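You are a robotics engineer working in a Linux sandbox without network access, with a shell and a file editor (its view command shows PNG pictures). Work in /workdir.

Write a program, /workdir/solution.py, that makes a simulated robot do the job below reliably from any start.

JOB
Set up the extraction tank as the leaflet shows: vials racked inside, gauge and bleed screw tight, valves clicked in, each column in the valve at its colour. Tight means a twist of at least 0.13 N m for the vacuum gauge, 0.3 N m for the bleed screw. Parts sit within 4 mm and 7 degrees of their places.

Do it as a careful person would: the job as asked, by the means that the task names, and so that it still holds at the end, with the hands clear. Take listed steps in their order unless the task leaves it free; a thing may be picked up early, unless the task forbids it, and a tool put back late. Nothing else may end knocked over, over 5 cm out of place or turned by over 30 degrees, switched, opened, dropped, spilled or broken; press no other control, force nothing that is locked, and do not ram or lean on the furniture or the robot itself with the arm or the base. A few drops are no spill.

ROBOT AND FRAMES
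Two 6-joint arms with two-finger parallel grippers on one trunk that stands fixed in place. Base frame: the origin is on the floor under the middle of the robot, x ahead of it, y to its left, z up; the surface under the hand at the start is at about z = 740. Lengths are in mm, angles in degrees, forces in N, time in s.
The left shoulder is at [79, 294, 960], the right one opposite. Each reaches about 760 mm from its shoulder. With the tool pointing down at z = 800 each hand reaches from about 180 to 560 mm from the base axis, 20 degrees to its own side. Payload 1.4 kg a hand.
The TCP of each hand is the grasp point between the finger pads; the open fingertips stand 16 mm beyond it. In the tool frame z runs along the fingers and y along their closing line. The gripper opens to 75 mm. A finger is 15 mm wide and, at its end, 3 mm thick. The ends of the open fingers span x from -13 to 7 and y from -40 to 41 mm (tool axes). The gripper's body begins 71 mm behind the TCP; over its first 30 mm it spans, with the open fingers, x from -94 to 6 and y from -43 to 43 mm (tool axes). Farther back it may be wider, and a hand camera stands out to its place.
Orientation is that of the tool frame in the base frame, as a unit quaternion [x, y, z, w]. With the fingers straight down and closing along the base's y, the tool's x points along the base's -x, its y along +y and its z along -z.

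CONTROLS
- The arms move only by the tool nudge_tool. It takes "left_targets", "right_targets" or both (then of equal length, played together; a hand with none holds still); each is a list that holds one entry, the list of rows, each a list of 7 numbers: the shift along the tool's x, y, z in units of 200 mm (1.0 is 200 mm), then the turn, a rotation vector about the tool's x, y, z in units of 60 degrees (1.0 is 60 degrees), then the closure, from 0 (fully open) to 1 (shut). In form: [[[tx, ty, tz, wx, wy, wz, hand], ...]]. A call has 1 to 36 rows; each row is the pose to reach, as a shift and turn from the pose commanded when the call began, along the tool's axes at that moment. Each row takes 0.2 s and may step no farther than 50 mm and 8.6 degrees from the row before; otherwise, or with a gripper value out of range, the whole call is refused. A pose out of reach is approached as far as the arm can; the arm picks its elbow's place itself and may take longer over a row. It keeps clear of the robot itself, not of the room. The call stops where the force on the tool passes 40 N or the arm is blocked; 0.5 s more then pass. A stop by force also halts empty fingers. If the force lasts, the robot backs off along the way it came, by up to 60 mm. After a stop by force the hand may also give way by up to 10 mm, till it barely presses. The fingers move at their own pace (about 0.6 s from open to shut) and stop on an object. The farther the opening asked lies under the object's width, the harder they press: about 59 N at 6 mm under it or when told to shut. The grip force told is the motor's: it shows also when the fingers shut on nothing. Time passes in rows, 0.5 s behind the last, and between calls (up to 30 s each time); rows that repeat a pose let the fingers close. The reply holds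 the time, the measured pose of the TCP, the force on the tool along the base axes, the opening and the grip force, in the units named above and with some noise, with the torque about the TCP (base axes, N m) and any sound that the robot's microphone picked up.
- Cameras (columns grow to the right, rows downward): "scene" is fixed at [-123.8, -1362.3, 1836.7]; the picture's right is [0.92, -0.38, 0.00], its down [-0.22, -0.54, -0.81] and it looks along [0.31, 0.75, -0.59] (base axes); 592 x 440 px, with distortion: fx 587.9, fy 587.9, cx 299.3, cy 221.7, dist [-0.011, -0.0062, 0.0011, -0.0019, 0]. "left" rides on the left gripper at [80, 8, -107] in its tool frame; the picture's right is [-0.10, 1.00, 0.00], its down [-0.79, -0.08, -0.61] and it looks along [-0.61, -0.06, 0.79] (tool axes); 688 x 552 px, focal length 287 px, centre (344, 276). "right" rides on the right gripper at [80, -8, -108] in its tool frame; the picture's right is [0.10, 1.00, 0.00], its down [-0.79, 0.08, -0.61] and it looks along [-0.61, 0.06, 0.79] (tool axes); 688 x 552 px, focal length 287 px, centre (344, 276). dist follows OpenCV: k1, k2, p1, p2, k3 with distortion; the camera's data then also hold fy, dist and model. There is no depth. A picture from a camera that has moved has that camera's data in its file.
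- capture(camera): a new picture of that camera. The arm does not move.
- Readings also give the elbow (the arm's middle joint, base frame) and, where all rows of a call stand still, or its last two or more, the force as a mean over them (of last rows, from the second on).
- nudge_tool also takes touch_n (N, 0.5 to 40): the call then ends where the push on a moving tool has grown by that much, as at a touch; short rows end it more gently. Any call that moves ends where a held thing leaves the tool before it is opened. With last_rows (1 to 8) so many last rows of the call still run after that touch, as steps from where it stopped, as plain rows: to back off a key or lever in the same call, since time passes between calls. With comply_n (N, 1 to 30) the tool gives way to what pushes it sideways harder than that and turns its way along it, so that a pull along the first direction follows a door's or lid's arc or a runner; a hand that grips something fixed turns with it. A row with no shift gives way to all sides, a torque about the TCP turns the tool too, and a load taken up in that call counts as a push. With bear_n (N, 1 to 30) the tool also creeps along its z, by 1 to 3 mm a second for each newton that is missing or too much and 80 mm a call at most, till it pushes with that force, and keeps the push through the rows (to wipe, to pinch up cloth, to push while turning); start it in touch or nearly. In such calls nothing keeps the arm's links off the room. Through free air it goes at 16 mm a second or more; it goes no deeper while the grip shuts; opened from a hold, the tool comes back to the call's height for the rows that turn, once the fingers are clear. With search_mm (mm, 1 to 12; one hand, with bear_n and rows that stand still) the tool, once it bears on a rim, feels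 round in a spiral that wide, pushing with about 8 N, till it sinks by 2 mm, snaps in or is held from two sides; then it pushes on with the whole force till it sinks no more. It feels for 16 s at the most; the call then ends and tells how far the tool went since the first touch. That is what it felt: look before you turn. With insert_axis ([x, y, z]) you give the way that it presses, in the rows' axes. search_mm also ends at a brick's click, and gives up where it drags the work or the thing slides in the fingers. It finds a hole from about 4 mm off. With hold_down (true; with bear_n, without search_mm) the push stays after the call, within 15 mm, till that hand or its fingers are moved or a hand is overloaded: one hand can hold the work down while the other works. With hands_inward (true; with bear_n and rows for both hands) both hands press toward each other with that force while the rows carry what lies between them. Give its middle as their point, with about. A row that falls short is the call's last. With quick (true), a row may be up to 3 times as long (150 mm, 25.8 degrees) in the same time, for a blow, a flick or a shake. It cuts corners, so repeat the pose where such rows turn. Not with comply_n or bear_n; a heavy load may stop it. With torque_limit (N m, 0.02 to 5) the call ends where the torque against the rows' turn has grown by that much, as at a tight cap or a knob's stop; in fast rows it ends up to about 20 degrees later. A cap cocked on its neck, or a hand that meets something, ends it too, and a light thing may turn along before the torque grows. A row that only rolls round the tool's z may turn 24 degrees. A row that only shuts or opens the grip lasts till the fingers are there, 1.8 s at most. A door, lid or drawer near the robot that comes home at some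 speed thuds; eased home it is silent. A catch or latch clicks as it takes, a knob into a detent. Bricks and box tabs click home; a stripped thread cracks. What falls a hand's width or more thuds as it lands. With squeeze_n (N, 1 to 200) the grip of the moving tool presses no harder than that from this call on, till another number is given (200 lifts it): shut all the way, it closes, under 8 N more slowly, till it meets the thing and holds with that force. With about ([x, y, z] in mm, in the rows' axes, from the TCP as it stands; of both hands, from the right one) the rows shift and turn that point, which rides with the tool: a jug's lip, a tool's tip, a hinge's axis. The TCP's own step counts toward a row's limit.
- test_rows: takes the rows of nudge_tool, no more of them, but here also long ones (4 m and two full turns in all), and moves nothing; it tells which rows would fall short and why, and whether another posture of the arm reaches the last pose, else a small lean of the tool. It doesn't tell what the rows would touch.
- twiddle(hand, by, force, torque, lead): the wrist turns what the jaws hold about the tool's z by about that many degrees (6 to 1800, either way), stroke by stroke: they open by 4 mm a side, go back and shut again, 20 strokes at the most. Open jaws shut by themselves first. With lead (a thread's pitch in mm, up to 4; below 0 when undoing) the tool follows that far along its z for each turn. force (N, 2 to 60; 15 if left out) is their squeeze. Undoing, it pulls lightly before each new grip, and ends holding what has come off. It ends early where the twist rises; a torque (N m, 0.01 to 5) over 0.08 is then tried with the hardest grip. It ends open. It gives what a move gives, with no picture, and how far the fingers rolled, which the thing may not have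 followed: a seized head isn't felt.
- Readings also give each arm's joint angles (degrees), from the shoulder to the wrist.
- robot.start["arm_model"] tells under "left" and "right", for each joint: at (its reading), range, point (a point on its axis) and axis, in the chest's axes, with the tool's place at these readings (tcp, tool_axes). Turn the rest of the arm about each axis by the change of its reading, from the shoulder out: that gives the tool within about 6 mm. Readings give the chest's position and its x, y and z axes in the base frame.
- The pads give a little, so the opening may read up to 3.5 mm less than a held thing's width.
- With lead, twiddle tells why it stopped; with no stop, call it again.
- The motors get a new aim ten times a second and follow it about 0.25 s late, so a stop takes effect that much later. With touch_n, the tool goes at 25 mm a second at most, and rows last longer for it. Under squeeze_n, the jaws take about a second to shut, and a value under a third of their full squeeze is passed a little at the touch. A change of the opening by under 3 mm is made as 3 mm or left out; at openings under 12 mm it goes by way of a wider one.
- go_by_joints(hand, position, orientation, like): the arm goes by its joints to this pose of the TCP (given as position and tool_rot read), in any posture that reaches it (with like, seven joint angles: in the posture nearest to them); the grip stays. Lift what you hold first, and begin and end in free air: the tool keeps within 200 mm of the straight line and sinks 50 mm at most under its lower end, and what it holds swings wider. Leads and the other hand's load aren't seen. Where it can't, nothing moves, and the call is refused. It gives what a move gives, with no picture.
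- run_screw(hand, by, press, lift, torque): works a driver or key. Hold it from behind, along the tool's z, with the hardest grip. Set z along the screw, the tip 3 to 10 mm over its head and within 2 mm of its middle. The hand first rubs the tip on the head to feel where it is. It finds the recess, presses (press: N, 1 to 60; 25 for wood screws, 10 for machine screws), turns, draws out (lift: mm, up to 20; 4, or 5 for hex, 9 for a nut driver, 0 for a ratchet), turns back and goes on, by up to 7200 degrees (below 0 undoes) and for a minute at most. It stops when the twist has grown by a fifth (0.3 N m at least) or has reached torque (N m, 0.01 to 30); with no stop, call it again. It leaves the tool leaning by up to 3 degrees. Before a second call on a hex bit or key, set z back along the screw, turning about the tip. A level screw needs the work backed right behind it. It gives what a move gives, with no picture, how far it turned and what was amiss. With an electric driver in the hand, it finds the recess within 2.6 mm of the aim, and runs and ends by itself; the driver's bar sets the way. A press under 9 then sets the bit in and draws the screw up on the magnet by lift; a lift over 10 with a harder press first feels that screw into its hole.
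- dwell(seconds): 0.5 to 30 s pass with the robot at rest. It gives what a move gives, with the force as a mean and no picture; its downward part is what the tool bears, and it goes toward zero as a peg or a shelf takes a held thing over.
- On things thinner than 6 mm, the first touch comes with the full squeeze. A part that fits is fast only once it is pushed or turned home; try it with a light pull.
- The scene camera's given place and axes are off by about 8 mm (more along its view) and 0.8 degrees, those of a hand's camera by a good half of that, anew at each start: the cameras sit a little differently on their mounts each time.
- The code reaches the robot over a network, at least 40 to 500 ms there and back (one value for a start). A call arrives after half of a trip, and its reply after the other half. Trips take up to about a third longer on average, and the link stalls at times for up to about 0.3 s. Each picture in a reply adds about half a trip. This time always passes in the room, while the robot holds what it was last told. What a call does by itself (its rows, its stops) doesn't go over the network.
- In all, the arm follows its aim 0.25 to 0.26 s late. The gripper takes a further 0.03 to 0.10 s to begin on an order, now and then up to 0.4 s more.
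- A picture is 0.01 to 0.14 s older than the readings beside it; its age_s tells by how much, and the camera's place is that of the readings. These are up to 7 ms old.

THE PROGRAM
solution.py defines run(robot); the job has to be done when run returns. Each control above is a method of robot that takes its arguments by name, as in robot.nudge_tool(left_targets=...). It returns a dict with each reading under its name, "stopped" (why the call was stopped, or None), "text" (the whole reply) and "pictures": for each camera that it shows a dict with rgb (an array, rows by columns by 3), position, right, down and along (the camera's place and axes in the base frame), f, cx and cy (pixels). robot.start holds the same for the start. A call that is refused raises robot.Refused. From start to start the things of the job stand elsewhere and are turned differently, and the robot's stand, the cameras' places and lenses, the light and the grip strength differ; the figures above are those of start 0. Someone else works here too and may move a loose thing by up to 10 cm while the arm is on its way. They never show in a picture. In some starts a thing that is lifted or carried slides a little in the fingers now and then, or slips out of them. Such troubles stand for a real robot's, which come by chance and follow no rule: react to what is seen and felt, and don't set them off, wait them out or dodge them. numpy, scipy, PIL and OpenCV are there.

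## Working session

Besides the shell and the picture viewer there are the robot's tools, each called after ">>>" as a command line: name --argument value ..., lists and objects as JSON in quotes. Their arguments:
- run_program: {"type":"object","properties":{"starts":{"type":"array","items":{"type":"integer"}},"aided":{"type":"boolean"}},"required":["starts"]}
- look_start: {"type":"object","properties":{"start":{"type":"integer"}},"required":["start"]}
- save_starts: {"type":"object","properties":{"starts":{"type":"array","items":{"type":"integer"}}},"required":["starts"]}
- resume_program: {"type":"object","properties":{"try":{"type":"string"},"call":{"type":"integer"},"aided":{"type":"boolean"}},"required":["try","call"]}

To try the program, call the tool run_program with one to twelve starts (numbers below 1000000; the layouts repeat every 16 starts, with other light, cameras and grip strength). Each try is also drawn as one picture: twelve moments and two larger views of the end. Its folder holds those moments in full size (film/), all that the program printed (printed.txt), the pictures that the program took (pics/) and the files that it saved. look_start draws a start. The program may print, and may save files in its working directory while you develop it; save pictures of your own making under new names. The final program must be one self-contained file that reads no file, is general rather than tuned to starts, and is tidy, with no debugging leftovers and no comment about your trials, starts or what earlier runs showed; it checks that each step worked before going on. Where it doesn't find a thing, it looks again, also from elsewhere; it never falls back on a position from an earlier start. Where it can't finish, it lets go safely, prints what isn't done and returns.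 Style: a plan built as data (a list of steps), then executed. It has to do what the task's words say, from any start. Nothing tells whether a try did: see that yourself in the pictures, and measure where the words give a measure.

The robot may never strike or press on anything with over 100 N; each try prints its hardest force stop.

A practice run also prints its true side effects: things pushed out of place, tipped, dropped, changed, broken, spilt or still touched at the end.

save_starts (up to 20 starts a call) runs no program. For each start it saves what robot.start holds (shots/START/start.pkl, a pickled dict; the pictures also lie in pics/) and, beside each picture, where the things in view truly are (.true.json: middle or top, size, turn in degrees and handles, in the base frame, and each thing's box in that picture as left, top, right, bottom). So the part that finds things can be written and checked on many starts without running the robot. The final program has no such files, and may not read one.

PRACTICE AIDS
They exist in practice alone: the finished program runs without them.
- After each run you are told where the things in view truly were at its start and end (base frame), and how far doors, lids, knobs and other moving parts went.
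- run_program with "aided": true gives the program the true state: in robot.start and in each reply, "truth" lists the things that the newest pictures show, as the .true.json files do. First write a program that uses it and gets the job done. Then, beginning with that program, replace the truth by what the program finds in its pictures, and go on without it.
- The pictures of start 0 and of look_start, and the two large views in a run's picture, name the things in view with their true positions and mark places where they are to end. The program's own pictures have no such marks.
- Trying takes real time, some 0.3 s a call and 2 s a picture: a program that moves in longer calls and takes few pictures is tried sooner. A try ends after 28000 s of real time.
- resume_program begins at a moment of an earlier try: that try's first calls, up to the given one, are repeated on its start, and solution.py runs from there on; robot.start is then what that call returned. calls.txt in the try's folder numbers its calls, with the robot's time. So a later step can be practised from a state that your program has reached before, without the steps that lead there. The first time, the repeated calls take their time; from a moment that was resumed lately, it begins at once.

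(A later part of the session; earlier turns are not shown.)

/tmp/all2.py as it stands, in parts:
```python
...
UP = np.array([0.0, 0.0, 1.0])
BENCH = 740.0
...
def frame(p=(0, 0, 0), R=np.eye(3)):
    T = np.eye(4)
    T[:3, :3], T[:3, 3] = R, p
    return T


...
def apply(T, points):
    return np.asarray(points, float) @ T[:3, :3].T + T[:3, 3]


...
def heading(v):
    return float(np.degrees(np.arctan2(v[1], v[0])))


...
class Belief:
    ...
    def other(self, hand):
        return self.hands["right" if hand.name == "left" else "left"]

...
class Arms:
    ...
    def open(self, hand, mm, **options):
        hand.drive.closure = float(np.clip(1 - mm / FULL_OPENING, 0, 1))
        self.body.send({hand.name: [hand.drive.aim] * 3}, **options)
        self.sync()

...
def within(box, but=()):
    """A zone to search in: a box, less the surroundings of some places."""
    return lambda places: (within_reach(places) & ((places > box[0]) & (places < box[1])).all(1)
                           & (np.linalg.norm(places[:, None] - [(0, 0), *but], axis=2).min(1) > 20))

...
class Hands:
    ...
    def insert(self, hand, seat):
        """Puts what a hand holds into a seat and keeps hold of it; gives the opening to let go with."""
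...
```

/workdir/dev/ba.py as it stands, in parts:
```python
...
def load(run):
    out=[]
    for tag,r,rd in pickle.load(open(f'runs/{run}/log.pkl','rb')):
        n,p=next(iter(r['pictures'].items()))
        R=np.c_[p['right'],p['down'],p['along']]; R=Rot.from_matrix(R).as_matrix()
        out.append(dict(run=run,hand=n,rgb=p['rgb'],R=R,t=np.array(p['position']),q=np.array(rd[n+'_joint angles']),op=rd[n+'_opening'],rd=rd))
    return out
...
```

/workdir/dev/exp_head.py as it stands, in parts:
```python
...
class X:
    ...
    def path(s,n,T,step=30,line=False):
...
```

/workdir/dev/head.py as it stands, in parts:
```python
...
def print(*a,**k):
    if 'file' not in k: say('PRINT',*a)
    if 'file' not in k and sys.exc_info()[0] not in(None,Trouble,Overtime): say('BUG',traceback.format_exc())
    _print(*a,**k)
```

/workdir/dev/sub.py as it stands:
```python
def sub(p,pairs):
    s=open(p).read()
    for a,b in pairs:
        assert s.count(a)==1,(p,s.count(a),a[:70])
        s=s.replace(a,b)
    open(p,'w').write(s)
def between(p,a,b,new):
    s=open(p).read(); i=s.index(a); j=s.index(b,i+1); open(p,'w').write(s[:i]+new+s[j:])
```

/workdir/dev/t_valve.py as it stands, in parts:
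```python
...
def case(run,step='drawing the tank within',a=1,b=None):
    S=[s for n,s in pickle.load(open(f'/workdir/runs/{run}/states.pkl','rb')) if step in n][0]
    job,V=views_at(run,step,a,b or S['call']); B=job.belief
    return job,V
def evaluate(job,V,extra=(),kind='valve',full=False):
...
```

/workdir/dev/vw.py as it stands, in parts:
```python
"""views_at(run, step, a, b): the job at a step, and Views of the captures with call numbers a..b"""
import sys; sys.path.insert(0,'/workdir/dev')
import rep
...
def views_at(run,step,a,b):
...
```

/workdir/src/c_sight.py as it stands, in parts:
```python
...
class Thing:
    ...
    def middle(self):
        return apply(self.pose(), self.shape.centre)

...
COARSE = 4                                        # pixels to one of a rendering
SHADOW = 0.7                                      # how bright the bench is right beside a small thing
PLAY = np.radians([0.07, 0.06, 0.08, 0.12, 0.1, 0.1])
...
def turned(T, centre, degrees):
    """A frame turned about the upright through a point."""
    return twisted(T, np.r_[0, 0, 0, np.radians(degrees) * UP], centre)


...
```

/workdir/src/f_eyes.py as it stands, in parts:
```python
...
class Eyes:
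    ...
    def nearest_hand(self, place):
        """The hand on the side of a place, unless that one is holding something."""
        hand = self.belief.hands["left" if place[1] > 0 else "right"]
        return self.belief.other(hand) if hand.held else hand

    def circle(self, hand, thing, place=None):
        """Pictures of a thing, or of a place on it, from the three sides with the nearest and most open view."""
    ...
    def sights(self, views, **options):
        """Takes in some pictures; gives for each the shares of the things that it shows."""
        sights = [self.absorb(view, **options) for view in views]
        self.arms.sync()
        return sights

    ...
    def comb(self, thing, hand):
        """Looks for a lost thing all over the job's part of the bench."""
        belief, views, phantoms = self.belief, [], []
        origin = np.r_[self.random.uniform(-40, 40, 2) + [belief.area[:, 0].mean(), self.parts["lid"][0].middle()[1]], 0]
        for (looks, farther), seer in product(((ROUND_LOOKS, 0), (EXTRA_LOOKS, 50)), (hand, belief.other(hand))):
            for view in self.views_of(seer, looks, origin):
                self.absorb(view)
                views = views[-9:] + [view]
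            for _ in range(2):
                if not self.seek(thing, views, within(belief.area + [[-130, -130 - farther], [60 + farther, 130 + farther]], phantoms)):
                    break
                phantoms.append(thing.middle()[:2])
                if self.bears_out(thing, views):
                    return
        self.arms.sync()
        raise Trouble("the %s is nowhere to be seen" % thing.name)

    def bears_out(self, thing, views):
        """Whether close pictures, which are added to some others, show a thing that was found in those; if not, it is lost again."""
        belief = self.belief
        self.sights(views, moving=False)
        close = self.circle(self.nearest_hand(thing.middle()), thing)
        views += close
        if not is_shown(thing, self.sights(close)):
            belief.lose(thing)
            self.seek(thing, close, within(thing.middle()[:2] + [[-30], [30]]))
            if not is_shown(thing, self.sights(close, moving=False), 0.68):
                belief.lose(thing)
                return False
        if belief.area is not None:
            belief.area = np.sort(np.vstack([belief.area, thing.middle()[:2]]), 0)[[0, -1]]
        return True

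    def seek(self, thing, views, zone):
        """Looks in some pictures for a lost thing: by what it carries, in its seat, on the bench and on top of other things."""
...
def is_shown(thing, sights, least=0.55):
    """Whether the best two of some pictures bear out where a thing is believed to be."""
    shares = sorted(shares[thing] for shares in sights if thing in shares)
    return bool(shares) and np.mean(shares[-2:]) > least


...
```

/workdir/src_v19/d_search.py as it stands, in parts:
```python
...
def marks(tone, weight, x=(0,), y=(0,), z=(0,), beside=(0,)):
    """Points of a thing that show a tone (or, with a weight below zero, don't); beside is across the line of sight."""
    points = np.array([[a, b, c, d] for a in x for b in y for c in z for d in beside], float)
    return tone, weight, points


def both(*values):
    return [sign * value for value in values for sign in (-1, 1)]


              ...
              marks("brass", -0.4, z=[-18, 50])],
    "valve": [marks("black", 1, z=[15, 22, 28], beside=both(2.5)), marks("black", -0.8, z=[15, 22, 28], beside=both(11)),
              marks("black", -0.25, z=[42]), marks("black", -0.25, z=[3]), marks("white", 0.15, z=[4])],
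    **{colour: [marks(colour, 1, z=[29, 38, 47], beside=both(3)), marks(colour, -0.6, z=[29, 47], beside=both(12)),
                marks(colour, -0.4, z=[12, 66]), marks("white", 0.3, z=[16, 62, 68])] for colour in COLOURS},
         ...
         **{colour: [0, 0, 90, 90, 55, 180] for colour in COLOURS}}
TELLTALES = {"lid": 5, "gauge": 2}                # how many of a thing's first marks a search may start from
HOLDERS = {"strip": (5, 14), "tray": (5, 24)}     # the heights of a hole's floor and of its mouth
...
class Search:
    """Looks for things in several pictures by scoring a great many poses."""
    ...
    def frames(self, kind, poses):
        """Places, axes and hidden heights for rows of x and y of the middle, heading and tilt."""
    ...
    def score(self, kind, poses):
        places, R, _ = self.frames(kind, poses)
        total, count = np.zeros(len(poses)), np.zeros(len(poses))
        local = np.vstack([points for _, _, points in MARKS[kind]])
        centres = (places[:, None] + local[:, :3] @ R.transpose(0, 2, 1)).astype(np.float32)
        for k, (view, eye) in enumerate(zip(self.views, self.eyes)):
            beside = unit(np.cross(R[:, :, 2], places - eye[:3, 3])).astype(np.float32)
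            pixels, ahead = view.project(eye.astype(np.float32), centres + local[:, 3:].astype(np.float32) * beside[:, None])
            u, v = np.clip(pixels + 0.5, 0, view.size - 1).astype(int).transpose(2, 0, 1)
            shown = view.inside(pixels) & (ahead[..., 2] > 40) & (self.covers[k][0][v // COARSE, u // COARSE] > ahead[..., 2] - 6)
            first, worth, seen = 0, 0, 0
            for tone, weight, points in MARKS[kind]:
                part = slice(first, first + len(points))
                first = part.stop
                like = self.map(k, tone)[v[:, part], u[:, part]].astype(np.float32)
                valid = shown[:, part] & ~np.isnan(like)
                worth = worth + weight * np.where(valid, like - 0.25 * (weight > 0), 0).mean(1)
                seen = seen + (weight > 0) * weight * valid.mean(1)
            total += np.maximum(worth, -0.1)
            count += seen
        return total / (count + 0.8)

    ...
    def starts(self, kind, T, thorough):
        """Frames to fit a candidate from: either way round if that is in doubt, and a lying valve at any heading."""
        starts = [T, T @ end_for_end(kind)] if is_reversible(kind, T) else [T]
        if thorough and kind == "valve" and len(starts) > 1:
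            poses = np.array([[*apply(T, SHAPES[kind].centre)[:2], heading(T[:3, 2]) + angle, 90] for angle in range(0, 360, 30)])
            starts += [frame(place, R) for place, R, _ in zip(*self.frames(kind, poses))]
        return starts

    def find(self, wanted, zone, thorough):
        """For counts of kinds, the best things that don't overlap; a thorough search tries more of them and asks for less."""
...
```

```bash
cd /workdir; export OPENBLAS_NUM_THREADS=1; python - <<'E'
import sys; sys.path.insert(0,'dev')
from sub import *
sub('src/c_sight.py',[("SHADOW = 0.7 ","SHADOW = 0.68")])
sub('src/d_search.py',[("""    "valve": [marks("black", 1, z=[15, 22, 28], beside=both(2.5)), marks("black", -0.8, z=[15, 22, 28], beside=both(11)),
              marks("black", -0.25, z=[42]), marks("black", -0.25, z=[3]), marks("white", 0.15, z=[4])],
""","""    "valve": [marks("black", 1, z=[15, 22, 28], beside=both(3.5)), marks("white", 0.6, z=[3, 7]),
              marks("black", -0.7, z=[15, 22, 28], beside=both(12)), marks("black", -0.25, z=[42]),
              marks("black", -0.25, z=[3]), marks("white", -0.6, z=[5], beside=both(8))],
"""),("""TELLTALES = {"lid": 5, "gauge": 2}                #""","""TELLTALES = {"lid": 5, "gauge": 2, "valve": 2}    #"""),
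("""        places, R, _ = self.frames(kind, poses)
        total,""","""        places, R, hidden = self.frames(kind, poses)
        total,"""),
("""            first, worth, seen = 0, 0, 0
""","""            shown &= centres[..., 2] > BENCH + hidden[:, None]
            first, worth, seen = 0, 0, 0
"""),
("""            starts += [frame(place, R) for place, R, _ in zip(*self.frames(kind, poses))]
""","""            starts += [frame(place, R) for place, R, _ in zip(*self.frames(kind, poses))]
            starts += [turned(starts[2], apply(starts[2], 5 * UP), angle) for angle in both(12, 24, 36)]
""")])
E
cat > /tmp/b3.py <<'E'
import sys; sys.path.insert(0,'/workdir/dev')
from t_valve import *
import rep, st
job,V=views_at('019_start61','valve 5',1,783); B=job.belief
sets={'comb1':[v for v in V if 657<v.call<678],'comb2':[v for v in V if 703<v.call<728],'comb3':[v for v in V if 756<v.call<770],'close':V[-3:]}
for name,views in sets.items():
  for seed in range(3):
    zone=within(np.array([232,52])+[[-30],[30]]) if name=='close' else within(B.area+[[-130,-130],[60,130]])
    S=Search(B,views); S.random=np.random.default_rng(seed); t0=time.time()
    F=S.find({'valve':1},zone,True); print(name,[(f.middle().round().tolist(),round(heading(f.local[:3,2]))) for f in F],'%.0fs'%(time.time()-t0),flush=True)
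E
cat > /tmp/b1.py <<'E'
import sys; sys.path.insert(0,'/workdir/dev')
from t_valve import *
for run in sys.argv[1:]:
    job,V=case(run); t0=time.time()
    print(run,evaluate(job,V,[(232,52,747)] if run.endswith('61') else [],full=True),'%.0fs'%(time.time()-t0),flush=True)
E
(python /tmp/b1.py 019_start61 019_start53 019_start95 019_start56 019_start62 019_start90 019_start111 019_start51 019_start82 > /tmp/o1.txt 2>&1 &) ; python /tmp/b3.py; python /tmp/b1.py  019_start85 019_start54 019_start60; sleep 20; cat /tmp/o1.txt
```

```text
comb1 [([232.0, 51.0, 746.0], 7)] 5s
comb1 [([232.0, 51.0, 746.0], 7)] 6s
comb1 [([232.0, 50.0, 746.0], 7)] 5s
comb2 [([232.0, 50.0, 746.0], 6)] 7s
comb2 [([231.0, 51.0, 746.0], 6)] 6s
comb2 [([231.0, 51.0, 746.0], 6)] 8s
comb3 [] 2s
comb3 [] 2s
comb3 [([150.0, -182.0, 747.0], 98)] 2s
close [] 6s
close [] 5s
close [([232.0, 47.0, 747.0], -9)] 6s
019_start85 0.51 0.57 0.32 0.45 0.55  false [0.35, 0.33, 0.29] | found 4 false 0 | found 5 false 0 16s
019_start54 0.47 0.46 0.43 0.45^ 0.39  false [0.41, 0.37, 0.34] | found 5 false 0 | found 5 false 0 17s
019_start60 0.44^ 0.49 0.47 0.55 0.54  false [0.34, 0.28, 0.28] | found 5 false 0 | found 5 false 0 16s
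019_start61 0.37 0.47^ 0.30^ 0.39^ 0.38  false [0.47, 0.39, 0.39] | found 4 false 0 | found 5 false 0 26s
019_start53 0.51 0.30 0.51 0.44 0.54  false [0.33, 0.33, 0.21] | found 5 false 0 | found 5 false 0 16s
019_start95 0.12 0.25 0.34^ 0.34 0.36^  false [0.45, 0.44, 0.43] | found 5 false 0 | found 5 false 0 16s
019_start56 0.48 0.55 0.39^ 0.47 0.23  false [0.36, 0.32, 0.26] | found 4 false 0 | found 5 false 0 15s
019_start62 0.62^ 0.48  --  0.49 0.37  false [0.48, 0.43, 0.43] | found 2 false 0 | found 5 false 0 18s
019_start90 0.51 0.49 0.50 0.34 0.46  false [0.39, 0.33, 0.32] | found 4 false 0 | found 5 false 0 16s
019_start111 0.45 0.38^ 0.47 0.34^  --   false [0.44, 0.36, 0.31] | found 4 false 0 | found 5 false 0 16s
```

```bash
cd /workdir; export OPENBLAS_NUM_THREADS=1; cat /tmp/o1.txt | tail -2; python - <<'E'
import sys; sys.path.insert(0,'dev')
from sub import *
sub('src/f_eyes.py',[("""        close = self.circle(self.nearest_hand(thing.middle()), thing)
        views += close
        if not is_shown(thing, self.sights(close)):
""","""        hand, close, sights = self.nearest_hand(thing.middle()), [], []
        for seer in (hand, belief.other(hand)):
            if seer is hand or not seer.held and is_shown(thing, sights, 0.38) and not is_shown(thing, sights):
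                close += self.circle(seer, thing)
                sights += self.sights(close[len(sights):])
        views += close
        if not is_shown(thing, sights):
"""),
("""            for _ in range(2):
                if not self.seek(thing, views, within(belief.area + [[-130, -130 - farther], [60 + farther, 130 + farther]], phantoms)):
""","""            box = belief.area + [[0, -130 - farther], [60 + farther, 130 + farther]]
            box[0, 0] = belief.edge + 8 - 2 * farther
            for _ in range(2):
                if not self.seek(thing, views, within(box, phantoms)):
""")])
E
for s in 95 111 90 82 53 56 62 51; do echo == $s; grep "PRINT\|NOT \|REFUSED\|RELOC\|MOVED\|leant\|COMB\|FLIPPED\|CAME\|SLID\|PHANTOM\|BUG" runs/019_start$s/log.txt | cut -c1-190; done
```

```text
019_start111 0.45 0.38^ 0.47 0.34^  --   false [0.44, 0.36, 0.31] | found 4 false 0 | found 5 false 0 16s
019_start51 0.54 0.50^ 0.50 0.48 0.37^  false [0.46, 0.45, 0.42] | found 5 false 0 | found 5 false 0 23s
== 95
  35   104 PRINT Trying again, since the rack has slipped out.
  51   139   RELOCATED rack [362.2 -67.9 808.5] -> [358.5 -72.3 774.4] axis [0. 0. 1.]  None
  65   174   RELOCATED rack [358.5 -72.3 774.4] -> [337.9 -28.9 774.4] axis [0. 0. 1.]  None
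  65   174   MOVED rack
  65   174  NOT PUT rack [18.  43.5 -0.2] lean 0.2
 262   521   NOT ENTERED [-3.2 -4.  46.8] lean 1.1 
 446   910   NOT ENTERED [-3.6 -1.1  7.4] lean 0.8 
 650  1388 PRINT Trying again, since the fingers don't get round the valve.
 668  1420   NOT ENTERED [ 3.9 -3.1 11.3] lean 1.1 
 678  1432   NOT ENTERED [ 0.6 -1.5 11.1] lean 0.8 
 688  1445   NOT ENTERED [-0.2 -1.6 11.1] lean 1.5 
 698  1459   NOT ENTERED [ 2.7 -4.4 11.9] lean 1.1 
 707  1471   NOT ENTERED [ 0.5 -0.2 11.1] lean 0.7 
 718  1486   NOT ENTERED [ 1.2 -0.6 10.8] lean 1.1 
 728  1498   NOT ENTERED [ 2.7 -5.1 11. ] lean 2.0 
 731  1500 PRINT Trying again, since the valve doesn't go into the lid.
 832  1719   FLIPPED green [538.4 137.3 760. ]
 838  1726   FLIPPED green [534.8 142.8 759.4]
 921  1903   NOT ENTERED [-0.2  2.5 14.9] lean 1.5 
 932  1918   NOT ENTERED [-1.4  4.7 19.9] lean 1.8 
 946  1942   NOT ENTERED [ 2.1  1.6 27. ] lean 1.2 
 975  1985 PRINT Trying again, since the fingers don't get round the green column.
== 111
  93   216   NOT ENTERED [ 0.1  2.4 80.3] lean 2.0 
 184   377   NOT ENTERED [ 0.  -0.6 38.6] lean 0.1 
 186   378   CAME ALONG
 401   806   NOT ENTERED [ 2.2  5.1 22.9] lean 1.4 
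 414   823   NOT ENTERED [2.2 0.8 7. ] lean 8.0 
 417   824 PRINT Trying again, since there is no room for the hand at the screw.
 449   886   NOT ENTERED [3.3 4.2 7.5] lean 3.2 
 463   906   NOT ENTERED [-2.1 -3.3  6.1] lean 0.1 
 643  1340   NOT ENTERED [ 0.4 -0.6  9.4] lean 1.1 
 701  1458   NOT ENTERED [ 0.1 -0.2 20.1] lean 0.6 
 712  1473   NOT ENTERED [ 0.5 -1.4 20.7] lean 1.2 
 723  1488   NOT ENTERED [ 1.1 -1.4 19.7] lean 2.0 
 734  1503   NOT ENTERED [-0.5 -1.2 19.3] lean 1.2 
 743  1514   NOT ENTERED [ 0.8 -1.9 20.1] lean 0.7 
 752  1527   NOT ENTERED [ 0.1 -1.2 19.1] lean 0.7 
 763  1541   NOT ENTERED [ 1.5  1.7 23.9] lean 1.3 
 766  1542 PRINT Trying again, since the valve doesn't go into the lid.
 798  1612   RELOCATED valve [642.3  21.  746.2] -> [673.9  55.3 746.3] axis [-1. -0.  0.]  None
 798  1612 PRINT Trying again, since the fingers have missed the valve.
 860  1738   NOT ENTERED [ 3.3 -2.2 10.4] lean 2.5 
 973  1968   NOT ENTERED [ 11.6 -11.7  -0.2] lean 5.3 
 984  1984   NOT ENTERED [ 0.5  4.2 22.3] lean 1.2 
1002  2012  NOT PUT blue [-0.6 -5.   1.5] lean 6.6
== 90
 127   284   FLIPPED yellow [371.9 280.6 746.2]
 253   505   NOT ENTERED [ 2.   0.6 40.2] lean 0.5 
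 261   516   NOT ENTERED [ 1.7  1.8 40.7] lean 0.4 
 551  1210   NOT ENTERED [-18.4   5.9 -18.9] lean 2.0 
 564  1229   NOT ENTERED [ -6.8   9.2 -21.8] lean 2.5 
 574  1244   NOT ENTERED [ -9.9  14.5 -21.9] lean 4.2 
 586  1262   NOT ENTERED [-10.6  12.9 -22. ] lean 4.4 
 596  1275   NOT ENTERED [-10.5  10.7 -22.2] lean 3.4 
 599  1278   FLIPPED valve [395.9 -12.2 894.3]
 599  1278 PRINT Trying again, since there is no room for the hand at the valve.
 622  1330   RELOCATED valve [555.8  29.6 747.2] -> [529.7  45.9 745.8] axis [-0.3 -1.   0. ]  None
 679  1457   NOT ENTERED [ 0.3  0.3 11.2] lean 0.6 
 717  1532   FLIPPED yellow [373.4 272.6 747. ]
 761  1618   FLIPPED purple [470.  283.1 746.9]
 897  1896   FLIPPED yellow [294.2 193.4 747.7]
 897  1896 PRINT Trying again, since there is no room for the hand at the yellow column.
 912  1933 PRINT Trying again, since the fingers don't get round the yellow column.
 914  1940   FLIPPED yellow [298.8 198.8 747.3]
 914  1940   MOVED yellow
 914  1940  NOT PUT yellow [ -80.2  282.  -121.9] lean 89.5
 965  2050   NOT ENTERED [-1.2 -0.2 30.5] lean 1.3 
1042  2233   NOT ENTERED [-0.4  2.6  8.3] lean 1.0 
== 82
  58   175 PRINT Trying again, since the fingers don't get round the valve.
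 568  1333   NOT ENTERED [ 5.   4.1 10.7] lean 3.2 
 716  1643   NOT ENTERED [ 0.4 -0.3 12.1] lean 1.2 
 725  1655   NOT ENTERED [ 1.2 -2.  12.7] lean 1.4 
 735  1669   NOT ENTERED [ 0.7 -0.2 13.7] lean 1.2 
 743  1679   NOT ENTERED [ 1.6 -0.6 13.2] lean 1.7 
 750  1688   NOT ENTERED [ 2.  -3.4 17.2] lean 1.7 
 762  1705   NOT ENTERED [ 0.9 -0.4 13.3] lean 1.9 
 771  1716   NOT ENTERED [ 0.8 -0.6 12.9] lean 2.5 
 774  1718 PRINT Trying again, since the valve doesn't go into the lid.
 803  1773   NOT ENTERED [ 4.2 -2.5 12.1] lean 2.3 
 815  1789   NOT ENTERED [ 2.9  0.5 14.6] lean 2.6 
 823  1800   NOT ENTERED [ 3.1 -2.1 11.7] lean 1.5 
 831  1811   NOT ENTERED [-1.6  0.6 10.9] lean 1.8 
 839  1822   NOT ENTERED [ 0.5  0.1 11.7] lean 1.7 
 846  1831   NOT ENTERED [ 0.1 -1.9 11.4] lean 1.0 
 856  1845   NOT ENTERED [ 0.1 -0.1 11.4] lean 0.4 
 859  1846 PRINT Trying again, since the valve doesn't go into the lid.
 881  1892   NOT ENTERED [1.1 1.3 5.4] lean 1.4 
 900  1925   NOT ENTERED [ 1.1 -0.4  5.8] lean 2.1 
 920  1963   NOT ENTERED [ 0.7 -0.2  5.9] lean 3.3 
 949  2017 PRINT Trying again, since the valve has slipped out.
 966  2062   RELOCATED valve [341.4 165.2 800.5] -> [343.1 166.1 760.5] axis [-0.  0.  1.]  None
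1098  2338   NOT ENTERED [ 6.9 -7.2  8.8] lean 1.9 
== 53
  41   120   RELOCATED rack [ 359.7 -191.5  774.2] -> [ 390.  -189.9  774.1] axis [-0.  0.  1.]  None
  41   120   MOVED rack
  41   120  NOT PUT rack [69.2  1.6 -0.5] lean 0.3
 110   242   NOT ENTERED [-7.   0.2 79. ] lean 1.3 
 931  1864   NOT ENTERED [8.8 4.6 9.9] lean 2.9 
 971  1944   NOT ENTERED [8.7 2.9 8. ] lean 2.3 
 981  1956   NOT ENTERED [7.5 1.7 8.7] lean 2.2 
== 56
 782  1532   NOT ENTERED [10.   8.8  9.8] lean 2.8 
== 62
 216   394   NOT ENTERED [-2.9 -0.7 45.2] lean 0.4 
== 51
  99   282   RELOCATED tank [465.4 -23.8 787.9] -> [500.7  13.4 787.6] axis [-0.  0.  1.]  None
 276   619   NOT ENTERED [-5.6 -4.5 45.1] lean 1.0 
 314   681   NOT ENTERED [-4.3 -6.2 43.1] lean 1.5 
```

```bash
cd /workdir; sed -n 268,290p src/h_hands.py; awk '$1>=640 && $1<=790' runs/019_start95/log.txt | cut -c1-170 | head -110
```

```text
            if thing.misses > 1:
                raise Trouble("the %s has shifted in the fingers" % thing.name)
            if gap(hand.pose(), self.aim_at(hand, seat, final, 0))[1] > 15:
                final, opening = self.carry(hand, seat)
            side = hand.pose()[:3, 1] @ seat.host.pose()[:3, :3] * [1, 1, 0]
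            probe = (2.5 if thing.big else 1.3) * (ahead * cross(side, UP) + beside * side)
            self.peck(hand, seat._replace(frame=shifted(seat.frame, probe)), final)
            if self.has_entered(hand, seat, snaps, attempt):
                return opening
            if not self.withdraw(hand, seat.host, seat.depth + HOVER - self.height(hand, seat)):
                return opening
            if not self.confirm(hand, seat.host):
                final, opening = self.carry(hand, seat)
        raise Trouble("the %s doesn't go into the %s" % (thing.name, seat.host.name))

    def transfer(self, hand, thing, grip, seat):
        """Picks a thing up and puts it in a seat; says whether it is there."""
        lift, host = lift_of(thing), thing.parent if thing.goal and thing.parent is thing.goal.host else None
        stance = self.grasp(hand, thing, grip)
        if stance is None:
            return False
        thing.sunk_to = 0.0
        if self.withdraw(hand, host, lift + 8):
 650  1388 PRINT Trying again, since the fingers don't get round the valve.
 650  1388  plan valve [353.9  67.3 748. ] axis [-0.9 -0.5 -0.1] left a55 w14 [-2.5  0.  29.7] cost 10.2   1.2s
 652  1390   look l rac0.25
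 656  1396   straddle (339 59 755 y-140 p-41) err [ 0.1 -1.3  1.3] open 28
 657  1398   grasp 13.2/14.4 57N
 659  1400   look l rac0.34 val0.90 shift [ 0.4  0.4 -0.6] 0.7deg
 661  1408   look l tan0.39 rac0.30 tra0.55 val0.97 shift [ 0.3 -0.  -0.3] 0.3deg
 661  1408   carry (420 -80 898 y-15 p55) open 13.0 [-0.1 -2.6 18.6] lean 1.3
 661  1408   side look [-0.1 -2.6 18.6] -> [-0.1 -2.6 18.6] lean 1.3
 666  1418    lower [-0.6  1.  13.8] -> [ 3.1 -2.8 10.9] F [-1.6  1.1  3.2]
 667  1419     push 5 [ 2.9 -2.4 10.2] F [-2.4  0.8  5.1] lean 0.8
 668  1420   NOT ENTERED [ 3.9 -3.1 11.3] lean 1.1 
 671  1422   look l rac0.38 tra0.45 val0.96 shift [ 0.2 -0.  -0.3] 0.1deg
 675  1429    lower [-0.6  0.6 15.6] -> [ 0.9 -1.3 10.6] F [-2.6  1.2  4.3]
 676  1430     push 5 [ 0.5 -0.9  9.9] F [-1.1  1.9  8.3] lean 0.7
 678  1432   look l tan0.33 rac0.29 tra0.50 via0.20 via0.18 via0.24 via0.20 via0.18 val0.92 shift [ 0.5  0.  -0.7] 0.5deg
 678  1432   NOT ENTERED [ 0.6 -1.5 11.1] lean 0.8 
 681  1434   look l rac0.37 tra0.48 val0.96 shift [-0. -0. -0.] 0.3deg
 681  1434   side look [-1.7  2.5 20.3] -> [-1.7  2.5 20.3] lean 0.5
 685  1442    lower [-0.2  0.5 12.8] -> [ 0.2 -0.9 10.7] F [-1.2  1.6  5.1]
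 686  1443     push 5 [-0.8 -0.8 10.1] F [ 1.1 -0.6  5.5] lean 0.7
 688  1445   look l tan0.43 rac0.27 tra0.49 via0.25 via0.16 via0.25 via0.28 via0.17 val0.91 shift [-0. -0. -0.] 0.3deg
 688  1445   NOT ENTERED [-0.2 -1.6 11.1] lean 1.5 
 691  1447   look l tan0.37 rac0.37 tra0.49 val0.96 shift [ 0.1 -0.  -0.1] 0.1deg
 696  1456    lower [ 0.2 -0.8 12.9] -> [ 2.9 -4.4 12.4] F [-0.5  1.2  3.7]
 697  1458     push 5 [ 2.6 -4.1 11.8] F [-1.   1.5  6. ] lean 1.0
 698  1459   NOT ENTERED [ 2.7 -4.4 11.9] lean 1.1 
 701  1460   look l tan0.53 rac0.28 tra0.46 val0.98 shift [ 0.1 -0.  -0.1] 0.2deg
 705  1468    lower [-0.9 -0.5 13.7] -> [ 0.3 -0.8 11.6] F [-2.6  1.3  3.8]
 706  1469     push 5 [ 0.  -0.2 10.7] F [-0.1 -1.1  6.9] lean 0.5
 707  1471   NOT ENTERED [ 0.5 -0.2 11.1] lean 0.7 
 710  1472   look l tan0.39 rac0.34 tra0.49 val0.96 shift [-0. -0. -0.] 0.1deg
 710  1472   side look [-0.6  2.1 22.6] -> [-0.6  2.1 22.6] lean 0.4
 716  1484    lower [ 0.1  1.2 13.1] -> [ 2.   0.6 10.7] F [-2.1  1.5  5.8]
 717  1485     push 5 [0.6 0.1 9.7] F [-0.9  0.6  7.1] lean 0.9
 718  1486   NOT ENTERED [ 1.2 -0.6 10.8] lean 1.1 
 721  1488   look l tan0.55 rac0.41 val0.96 shift [ 0.1 -0.  -0.1] 0.4deg
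 725  1495    lower [ 0.3 -1.  13.1] -> [ 2.7 -4.2 10.8] F [-0.2  0.8  3.1]
 726  1497     push 5 [ 2.2 -3.8  9.6] F [-0.5  0.7  6.8] lean 1.2
 728  1498   look l rac0.38 tra0.48 via0.19 via0.20 via0.20 via0.22 via0.20 val0.95 shift [-0.  -0.  -0.1] 0.2deg
 728  1498   NOT ENTERED [ 2.7 -5.1 11. ] lean 2.0 
 731  1500   look l tan0.42 rac0.25 val0.96 shift [-0.1 -0.   0.1] 0.2deg
 731  1500 PRINT Trying again, since the valve doesn't go into the lid.
 734  1505   look l val0.98 shift [ 0.1 -0.  -0.1] 0.2deg
 736  1511   look l via0.60 val0.59 val0.84 shift [-0.3 -0.1  2.4] 0.9deg
 736  1511   carry (367 127 798 y-29 p56) open 12.8 [ 5.8  2.1 17.7] lean 1.9
 738  1519   look r rac0.50 val0.15 val0.67 shift [-0.7  0.   0.1] 1.5deg
 739  1526   side look [ 5.8  2.1 17.7] -> [ 4.1  3.1 18.2] lean 0.9
 746  1536    lower [-2.7  2.5 11.2] -> [-0.4  1.   0.3] F [-2.7  1.   2.5]
 747  1536   look l via0.50 via0.55 val0.96 shift [-1.5  0.   4. ] 0.8deg
 747  1536   entered [ 5.  -3.4 -1.6] lean 1.6 
 751  1541   look l 
 751  1541  plan valve [373.7 117.9 761.5] axis [-0.  0.  1.] right a15 w14 [ 0.8  0.  30.4] cost 1.2   0.4s
 755  1560   look r 
 763  1570   straddle (372 115 782 y60 p15) err [-0.3  0.5  0.2] open 28
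 764  1571   grasp 13.2/14.4 57N
 764  1571   axis before [-0.2  0.5 57. ]
 766  1573   look r val0.81 shift [-0.7  0.2  1. ] 1.6deg
 768  1578   look r val0.77 shift [-0.   0.1 -0.2] 0.6deg
 768  1578   carry (425 -83 905 y45 p14) open 13.0 [-2.2 -1.7 22.5] lean 0.7
 770  1587   look l val0.95 shift [-0.2 -0.  -1. ] 0.2deg
 771  1594   side look [-2.2 -1.7 22.5] -> [-3.2 -2.9 21.6] lean 0.2
 775  1600    lower [-0.9 -0.4 11.9] -> [0.1 0.1 8.2] F [0.7 0.3 4.6]
 776  1602     push 5 [-0.4  0.1  5.8] F [1.2 0.3 7.6] lean 0.2
 778  1605     push 12 [-0.9  0.1  3.5] F [ 1.5 -0.5 14.3] lean 0.4
 780  1607   look r val0.76 shift [ 0.4 -0.1  0.3] 0.6deg
 781  1609      <nudge_tool>  heard: snap
 781  1609     push 18 [-0.4 -0.2 -0.7] F [ 0.8  0.3 19.7] lean 1.0
 782  1611   entered [0.4 0.3 0.5] lean 1.3 fast
 786  1616   look r 
 786  1616  put valve [ 0.2 -0.1  1.1] lean 1.1
 786  1616 STEP valve 4 clicked in
 786  1616  plan valve [474.9  88.4 746.2] axis [ 0.9 -0.5 -0. ] left a90 w14 [-4.5  0.  27.5] cost 21.5   6.0s
 789  1633   look l str0.40
```

```bash
cd /workdir; f(){ awk -v a=$2 -v b=$3 '$1>=a && $1<=b' runs/019_start$1/log.txt | grep -v "lower\|push" | sed 's/\(tan\|rac\|tra\|via\|str\)0\.[0-9]* //g' | cut -c1-150; }; echo 82; f 82 690 990; echo 111; f 111 680 800
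```

```text
82
 693  1599   straddle (412 -50 884 y15 p15) err [0.5 0.3 2.1] open 28
 694  1601   grasp 13.4/14.4 56N
 694  1601   axis before [-0.4 -0.8 57. ]
 696  1604      <nudge_tool>  heard: snap
 701  1610   look r rac0.54
 701  1610 STEP valve 5 clicked in
 701  1610  plan valve [ 449. -302.  747.] axis [-1.  0.  0.] right a-38 w14 [ 4.3  0.  27.8] cost 7.9   2.5s
 703  1618   look r 
 705  1621   straddle (431 -302 755 y-0 p51) err [1.8 0.  0.7] open 28
 706  1623   grasp 12.9/14.4 56N
 708  1625   look r val0.81 shift [ 1.  -0.  -0.6] 1.0deg
 711  1634   look r val0.76 shift [ 1.  -0.2 -2.9] 2.0deg
 711  1634   carry (406 -77 893 y-210 p-36) open 12.9 [-1.7  2.6 20.7] lean 2.6
 711  1634   side look [-1.7  2.6 20.7] -> [-1.7  2.6 20.7] lean 2.6
 716  1643   NOT ENTERED [ 0.4 -0.3 12.1] lean 1.2 
 719  1644   look r val0.75 shift [ 1.   0.1 -0.8] 1.0deg
 725  1655   NOT ENTERED [ 1.2 -2.  12.7] lean 1.4 
 728  1656   look r val0.85 shift [ 0.2 -0.2 -0.5] 0.4deg
 728  1656   side look [ 0.6  0.8 26.6] -> [ 0.6  0.8 26.6] lean 1.9
 735  1669   NOT ENTERED [ 0.7 -0.2 13.7] lean 1.2 
 738  1670   look r val0.66 shift [0.4 0.1 0. ] 0.7deg
 743  1679   NOT ENTERED [ 1.6 -0.6 13.2] lean 1.7 
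 746  1680   look r val0.85 shift [ 0.6 -0.3 -1.1] 0.7deg
 750  1688   NOT ENTERED [ 2.  -3.4 17.2] lean 1.7 
 753  1689   look r val0.86 shift [-0.7 -0.1  0.6] 0.9deg
 753  1689   side look [ 0.8 -4.5 17.7] -> [ 0.8 -4.5 17.7] lean 1.4
 762  1705   NOT ENTERED [ 0.9 -0.4 13.3] lean 1.9 
 765  1706   look r val0.86 shift [ 0.4  0.  -0.4] 0.6deg
 771  1716   NOT ENTERED [ 0.8 -0.6 12.9] lean 2.5 
 774  1718   look r val0.90 shift [ 0.3 -0.1 -0. ] 0.5deg
 774  1718 PRINT Trying again, since the valve doesn't go into the lid.
 777  1722   look r val0.87 shift [-0.1 -0.  -0.2] 0.3deg
 778  1731   carry (491 -239 771 y46 p52) open 12.9 [-10.   -4.3  15.1] lean 1.6
 785  1740   look r 
 785  1740  plan valve [ 514.8 -230.   749.4] axis [-0.7 -0.7  0. ] right a-45 w14 [ 4.6  0.  27.3] cost 7.6   1.8s
 787  1744   look r 
 793  1752   straddle (504 -241 758 y47 p44) err [-2.8 -0.2 -1.6] open 28
 794  1754   grasp 12.9/14.4 56N
 796  1756   look r val0.73 shift [4.8 0.  3.9] 7.4deg
 798  1763   look r val0.72 shift [0.2 0.1 0.4] 0.8deg
 798  1763   carry (404 -77 901 y-210 p-37) open 12.9 [-2.   3.7 19. ] lean 0.6
 798  1763   side look [-2.   3.7 19. ] -> [-2.   3.7 19. ] lean 0.6
 803  1773   NOT ENTERED [ 4.2 -2.5 12.1] lean 2.3 
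 806  1774   look r val0.70 shift [-0.5 -0.1 -1.2] 1.0deg
 815  1789   NOT ENTERED [ 2.9  0.5 14.6] lean 2.6 
 818  1790   look r val0.77 shift [ 0.1 -0.   0.5] 0.2deg
 818  1790   side look [ 0.8 -1.5 20.4] -> [ 0.8 -1.5 20.4] lean 2.1
 823  1800   NOT ENTERED [ 3.1 -2.1 11.7] lean 1.5 
 826  1802   look r val0.74 shift [-0.7 -0.2 -0.1] 1.4deg
 831  1811   NOT ENTERED [-1.6  0.6 10.9] lean 1.8 
 834  1812   look r val0.81 shift [0.1 0.2 0.3] 0.8deg
 839  1822   NOT ENTERED [ 0.5  0.1 11.7] lean 1.7 
 842  1823   look r val0.89 shift [ 0.5  0.2 -0.3] 0.7deg
 842  1823   side look [ 0.9  0.5 24.9] -> [ 0.9  0.5 24.9] lean 2.3
 846  1831   NOT ENTERED [ 0.1 -1.9 11.4] lean 1.0 
 849  1833   look r val0.88 shift [0.4 0.1 0. ] 0.8deg
 856  1845   NOT ENTERED [ 0.1 -0.1 11.4] lean 0.4 
 859  1846   look r val0.84 shift [ 0.2  0.1 -0.3] 0.2deg
 859  1846 PRINT Trying again, since the valve doesn't go into the lid.
 862  1851   look r val0.90 shift [ 0.2  0.  -0.2] 0.3deg
 864  1857   look r lid0.52 val0.92 shift [0.2 0.1 0.2] 0.3deg
 864  1857   relocate strip
 871  1874   stays strip [300.7 172.5 747.5] -> [300.7 172.4 747.5] axis [0. 0. 1.]  None
 872  1879   carry (340 185 811 y-195 p-36) open 12.9 [ 0.3 12.5 30.8] lean 4.4
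 872  1879   side look [ 0.3 12.5 30.8] -> [ 0.3 12.5 30.8] lean 4.4
 881  1892   look r val0.78 shift [ 0.2  0.  -0.3] 0.2deg
 881  1892   NOT ENTERED [1.1 1.3 5.4] lean 1.4 
 884  1894   look r lid0.52 val0.90 shift [-0.1  0.   0. ] 0.2deg
 884  1894   relocate strip
 891  1910   stays strip [300.8 172.4 747.5] -> [300.7 172.6 747.5] axis [0. 0. 1.]  None
 900  1925   look r val0.64 shift [ 0.1  0.  -0.2] 0.1deg
 900  1925   NOT ENTERED [ 1.1 -0.4  5.8] lean 2.1 
 903  1927   look r lid0.54 val0.79 shift [-0.1  0.  -0.4] 0.5deg
 903  1927   relocate strip
 910  1944   stays strip [300.7 172.6 747.5] -> [300.8 172.5 747.4] axis [0. 0. 1.]  None
 911  1950   side look [-2.5 -2.6 16.3] -> [-2.5 -2.6 16.3] lean 1.5
 920  1963   look r val0.70 shift [-0.4  0.   0.1] 0.7deg
 920  1963   NOT ENTERED [ 0.7 -0.2  5.9] lean 3.3 
 923  1965   look r val0.79 shift [-0.3  0.2 -0.2] 0.6deg
 923  1965   relocate strip
 930  1982   stays strip [300.8 172.5 747.4] -> [300.3 171.  747.4] axis [0. 0. 1.]  None
 939  1998   look r val0.69 shift [-0.   0.  -0.3] 0.3deg
 939  1998   entered [-2.7 -3.3  5.6] lean 1.1 
 943  2003   look r str0.42
 943  2003  plan valve [345.4 168.8 766.9] axis [0. 0. 1.] right a30 w14 [ 0.   0.  25.5] cost 1.1   0.3s
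 945  2010   look r rac0.59
 947  2014   straddle (339 163 779 y45 p30) err [-0.3  0.   1.1] open 28
 948  2016   grasp 13.7/14.4 56N
 948  2016   axis before [-0.7 -0.6 57. ]
 949  2017      <nudge_tool> stopped in row 5 (right hand): the held thing left the tool; the commanded pose is now the measured one stopped in row 5 
 949  2017 PRINT Trying again, since the valve has slipped out.
 950  2019   ABANDON valve
 953  2023   relocate valve
 966  2062   found valve [343.1 166.1 760.5]
 966  2062   RELOCATED valve [341.4 165.2 800.5] -> [343.1 166.1 760.5] axis [-0.  0.  1.]  None
 966  2062  plan valve [343.1 166.1 760.5] axis [-0.  0.  1.] right a30 w14 [-0.5  0.  30.4] cost 1.4   0.3s
 970  2078   look r rac0.57
 972  2081   straddle (339 162 780 y45 p30) err [-0.4  1.3  1.5] open 28
 973  2082   grasp 13.2/14.4 56N
 973  2082   axis before [-1.  -0.5 57. ]
 975  2084   look r val0.76 shift [-1.7  0.   0.9] 1.3deg
 977  2090   look r val0.82 shift [-0.1  0.1  0.2] 0.1deg
 977  2090   carry (411 -86 906 y30 p29) open 13.2 [ 1.8  0.9 23.5] lean 0.6
 979  2099   look l val0.92 shift [ 0.9 -0.  -1.4] 0.6deg
 980  2106   side look [ 1.8  0.9 23.5] -> [ 1.1  0.  24.1] lean 1.0
 989  2118   look r val0.84 shift [-0.9  0.   0.9] 1.9deg
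111
 684  1422   look r tra0.55
 684  1422  put valve [-1.2  2.4  0.8] lean 5.3
 684  1422  plan valve [ 495.2 -347.5  746.9] axis [-1.   0.1 -0.1] right a-45 w14 [ 4.6  0.  27.3] cost 8.8   2.3s
 686  1429   look r 
 688  1432   straddle (478 -346 756 y-4 p46) err [ 0.2 -0.3  0.1] open 28
 689  1434   grasp 12.8/14.4 57N
 691  1436   look r val0.80 shift [2.9 0.3 1.8] 7.4deg
 694  1446   look r val0.77 shift [  5.6  -0.3 -10.1] 1.5deg
 694  1446   carry (422 -79 898 y-209 p-38) open 12.8 [-0.9 -1.5 32.2] lean 1.5
 694  1446   side look [-0.9 -1.5 32.2] -> [-0.9 -1.5 32.2] lean 1.5
 701  1458   NOT ENTERED [ 0.1 -0.2 20.1] lean 0.6 
 704  1458   look r val0.76 shift [ 0.8  0.  -1. ] 0.7deg
 712  1473   NOT ENTERED [ 0.5 -1.4 20.7] lean 1.2 
 715  1474   look r val0.76 shift [ 0.2  0.1 -0.3] 0.5deg
 715  1474   side look [ 0.9 -0.9 24.5] -> [ 0.9 -0.9 24.5] lean 1.3
 723  1488   NOT ENTERED [ 1.1 -1.4 19.7] lean 2.0 
 726  1489   look r val0.73 shift [ 0.1  0.  -0.3] 0.3deg
 734  1503   NOT ENTERED [-0.5 -1.2 19.3] lean 1.2 
 737  1504   look r val0.72 shift [ 0.1  0.  -0.1] 0.2deg
 743  1514   NOT ENTERED [ 0.8 -1.9 20.1] lean 0.7 
 746  1516   look r val0.73 shift [ 0.1  0.  -0.1] 0.1deg
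 746  1516   side look [ 0.7 -1.3 21.3] -> [ 0.7 -1.3 21.3] lean 1.1
 752  1527   NOT ENTERED [ 0.1 -1.2 19.1] lean 0.7 
 755  1528   look r val0.72 shift [ 0.1 -0.  -0.1] 0.1deg
 763  1541   NOT ENTERED [ 1.5  1.7 23.9] lean 1.3 
 766  1542   look r val0.73 shift [ 0.1 -0.  -0. ] 0.0deg
 766  1542 PRINT Trying again, since the valve doesn't go into the lid.
 769  1547   look r val0.64 shift [-0.5  0.   0.2] 1.2deg
 770  1555   carry (639 23 784 y42 p53) open 12.8 [ 0.6  3.3 29. ] lean 0.8
 776  1562   look r str0.59
 776  1562  plan valve [642.6  21.1 746.3] axis [-0.7 -0.7  0. ] right a-38 w14 [ 4.3  0.  27.8] cost 7.6   0.8s
 778  1565   look r val0.56
 781  1570   straddle (630 8 755 y46 p46) err [-0.1 -1.  -2.1] open 28
 785  1576   relocate valve
 791  1589   not shown valve [642.3  21.1 746.2] [0.02, 0.02, 0.02]
 791  1589   not shown valve [642.3  21.1 746.2] [0.02, 0.02, 0.02]
 798  1612   found valve [673.9  55.3 746.3]
 798  1612   RELOCATED valve [642.3  21.  746.2] -> [673.9  55.3 746.3] axis [-1. -0.  0.]  None
 798  1612 PRINT Trying again, since the fingers have missed the valve.
 798  1612  plan valve [673.9  55.3 746.3] axis [-1. -0.  0.] left a-45 w14 [ 4.6  0.  27.3] cost 8.0   0.7s
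 800  1618   look l 
```

```bash
cd /workdir; sed 's/\(tan\|rac\|tra\|via\|str\)0\.[0-9]* //g' runs/019_start85/log.txt | cut -c1-170 | tail -32; python - <<'E'
import sys; sys.path.insert(0,'/workdir/dev')
import pickle
print([(n,s['call']) for n,s in pickle.load(open('/workdir/runs/019_start85/states.pkl','rb'))])
E
tail -3 runs/019_start85/calls.txt; ls /tmp/*tail* dev/; cat dev/build.sh
```

```text
  26    56 lost []
  26    56 STEP drawing the tank within reach
  26    56  plan rack [ 359.3 -191.4  774.1] axis [0. 0. 1.] right a0 w28 [ 0.  0. 48.] cost 0.6   0.1s
  29    98   look r 
  31   102   straddle (359 -192 794 y-266 p-0) err [ 0.7 -1.5 -1. ] open 42
  32   104   grasp 27.6/28.0 50N
  34   105   look r shift [-0.1  0.2  0.2] 0.4deg
  35   108   carry (320 -193 815 y89 p-0) open 27.6 [ 1.2  0.4 21.9] lean 0.1
  37   111    lower [-2.2  0.2  5.5] -> [-2.2  0.6 -0.4] F [-1.  -2.   2.4]
  41   116   look r 
  41   116  put rack [-2.1  0.7 -0.3] lean 0.1
  41   116  plan lid [ 488.1 -177.2  758.8] axis [0. 0. 1.] right a0 w30 [-2.  0. 25.] cost 0.6   0.0s
  43   120   look r 
  45   124   straddle (488 -176 772 y86 p-0) err [ 0.2 -1.1  0.9] open 44
  46   126   grasp 30.0/30.2 50N
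  48   128   look r lid0.96 shift [ 0.2 -0.   0.2] 0.4deg
  49   131   carry (393 -176 794 y90 p0) open 30.0 [-1.3  0.8 22.5] lean 0.5
  51   133    lower [-1.4  0.7  4. ] -> [-0.3  1.3  0.8] F [ 0.6 -0.5  1.6]
  55   138   look r rac0.54
  55   138  put lid [-0.1  1.6  0.2] lean 0.1
  59   156   look l 
  61   161   look r tan0.07
  61   161   relocate tank
  68   181   not shown tank [ 657.4 -168.8  787.4] [0.1, 0.05, 0.09]
  68   181   not shown tank [ 657.4 -168.8  787.4] [0.1, 0.05, 0.09]
  74   198   found tank [ 680.6 -248.9  787.3]
  74   198   RELOCATED tank [ 657.4 -168.8  787.4] -> [ 680.6 -248.9  787.3] axis [-0.  0.  1.]  None
  74   198  drawn [ 657.3 -168.8  741.1] -> [ 680.7 -249.1  740.9] goal [ 494.2 -183.8  740. ] yaw -93.7
  74   198 PRINT Trouble with drawing the tank within reach: the tank is out of reach.
  74   198 PRINT Trouble with drawing the tank within reach: the tank is out of reach.
  74   198 PRINT Trouble with drawing the tank within reach: the tank is out of reach.
  74   198 PRINT FAILED drawing the tank within reach
[('finding the parts', 0), ('drawing the tank within reach', 26), ('failed', 74)]
73 197.6 s nudge_tool
74 197.9 s capture
75 210.9 s nudge_tool
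/tmp/tail.py

dev/:
again.py
ba.py
ba2.py
ba3.py
base0.py
base1.py
brief.py
build.sh
cal.py
calls.py
cams.pkl
cams7.pkl
crop.py
dims.py
dims2.py
dry.py
edge.py
evalfit.py
exp10.py
exp11.py
exp6.py
exp8.py
exp9.py
exp_head.py
expcal.py
final_truth.py
fingers.py
fitk.py
found0.pkl
found1.pkl
found2.pkl
found3.pkl
found5.pkl
gt.py
gt7.py
head.py
kfit.py
kfit2.py
kin.py
leant.py
lg.sh
lib.py
mk_sv.py
mounts.pkl
mounts7.pkl
ortho.py
pick.py
plan_test.py
plot.py
refit.py
rep.py
sheet.py
show.py
srch.py
st.py
stiff.py
strokes.py
sub.py
sv.py
svshow.py
t.py
t_area.py
t_big.py
t_big2.py
t_edge0.py
t_flip.py
t_hull.py
t_lean.py
t_local.py
t_nom.py
t_rack.py
t_reach.py
t_reg.py
t_rows.py
t_seek.py
t_slid.py
t_slide.py
t_small.py
t_str2.py
t_strip.py
t_survey.py
t_sv.py
t_tmp.py
t_trunk.py
t_valve.py
t_valves.py
t_wire.py
topview.py
tr.py
true0.pkl
true6.pkl
true8.pkl
truth.py
twist.py
vials.py
vrel.py
vw.py
world0.pkl
world1.pkl
world10.pkl
world11.pkl
world12.pkl
world13.pkl
world14.pkl
world15.pkl
world2.pkl
world3.pkl
world4.pkl
world5.pkl
world6.pkl
world7.pkl
world8.pkl
world9.pkl
zoom.py
#!/bin/bash
cd /workdir; cat src/*.py "$@" > solution.py; python -c "import ast;ast.parse(open('solution.py').read())"; wc -l solution.py
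```

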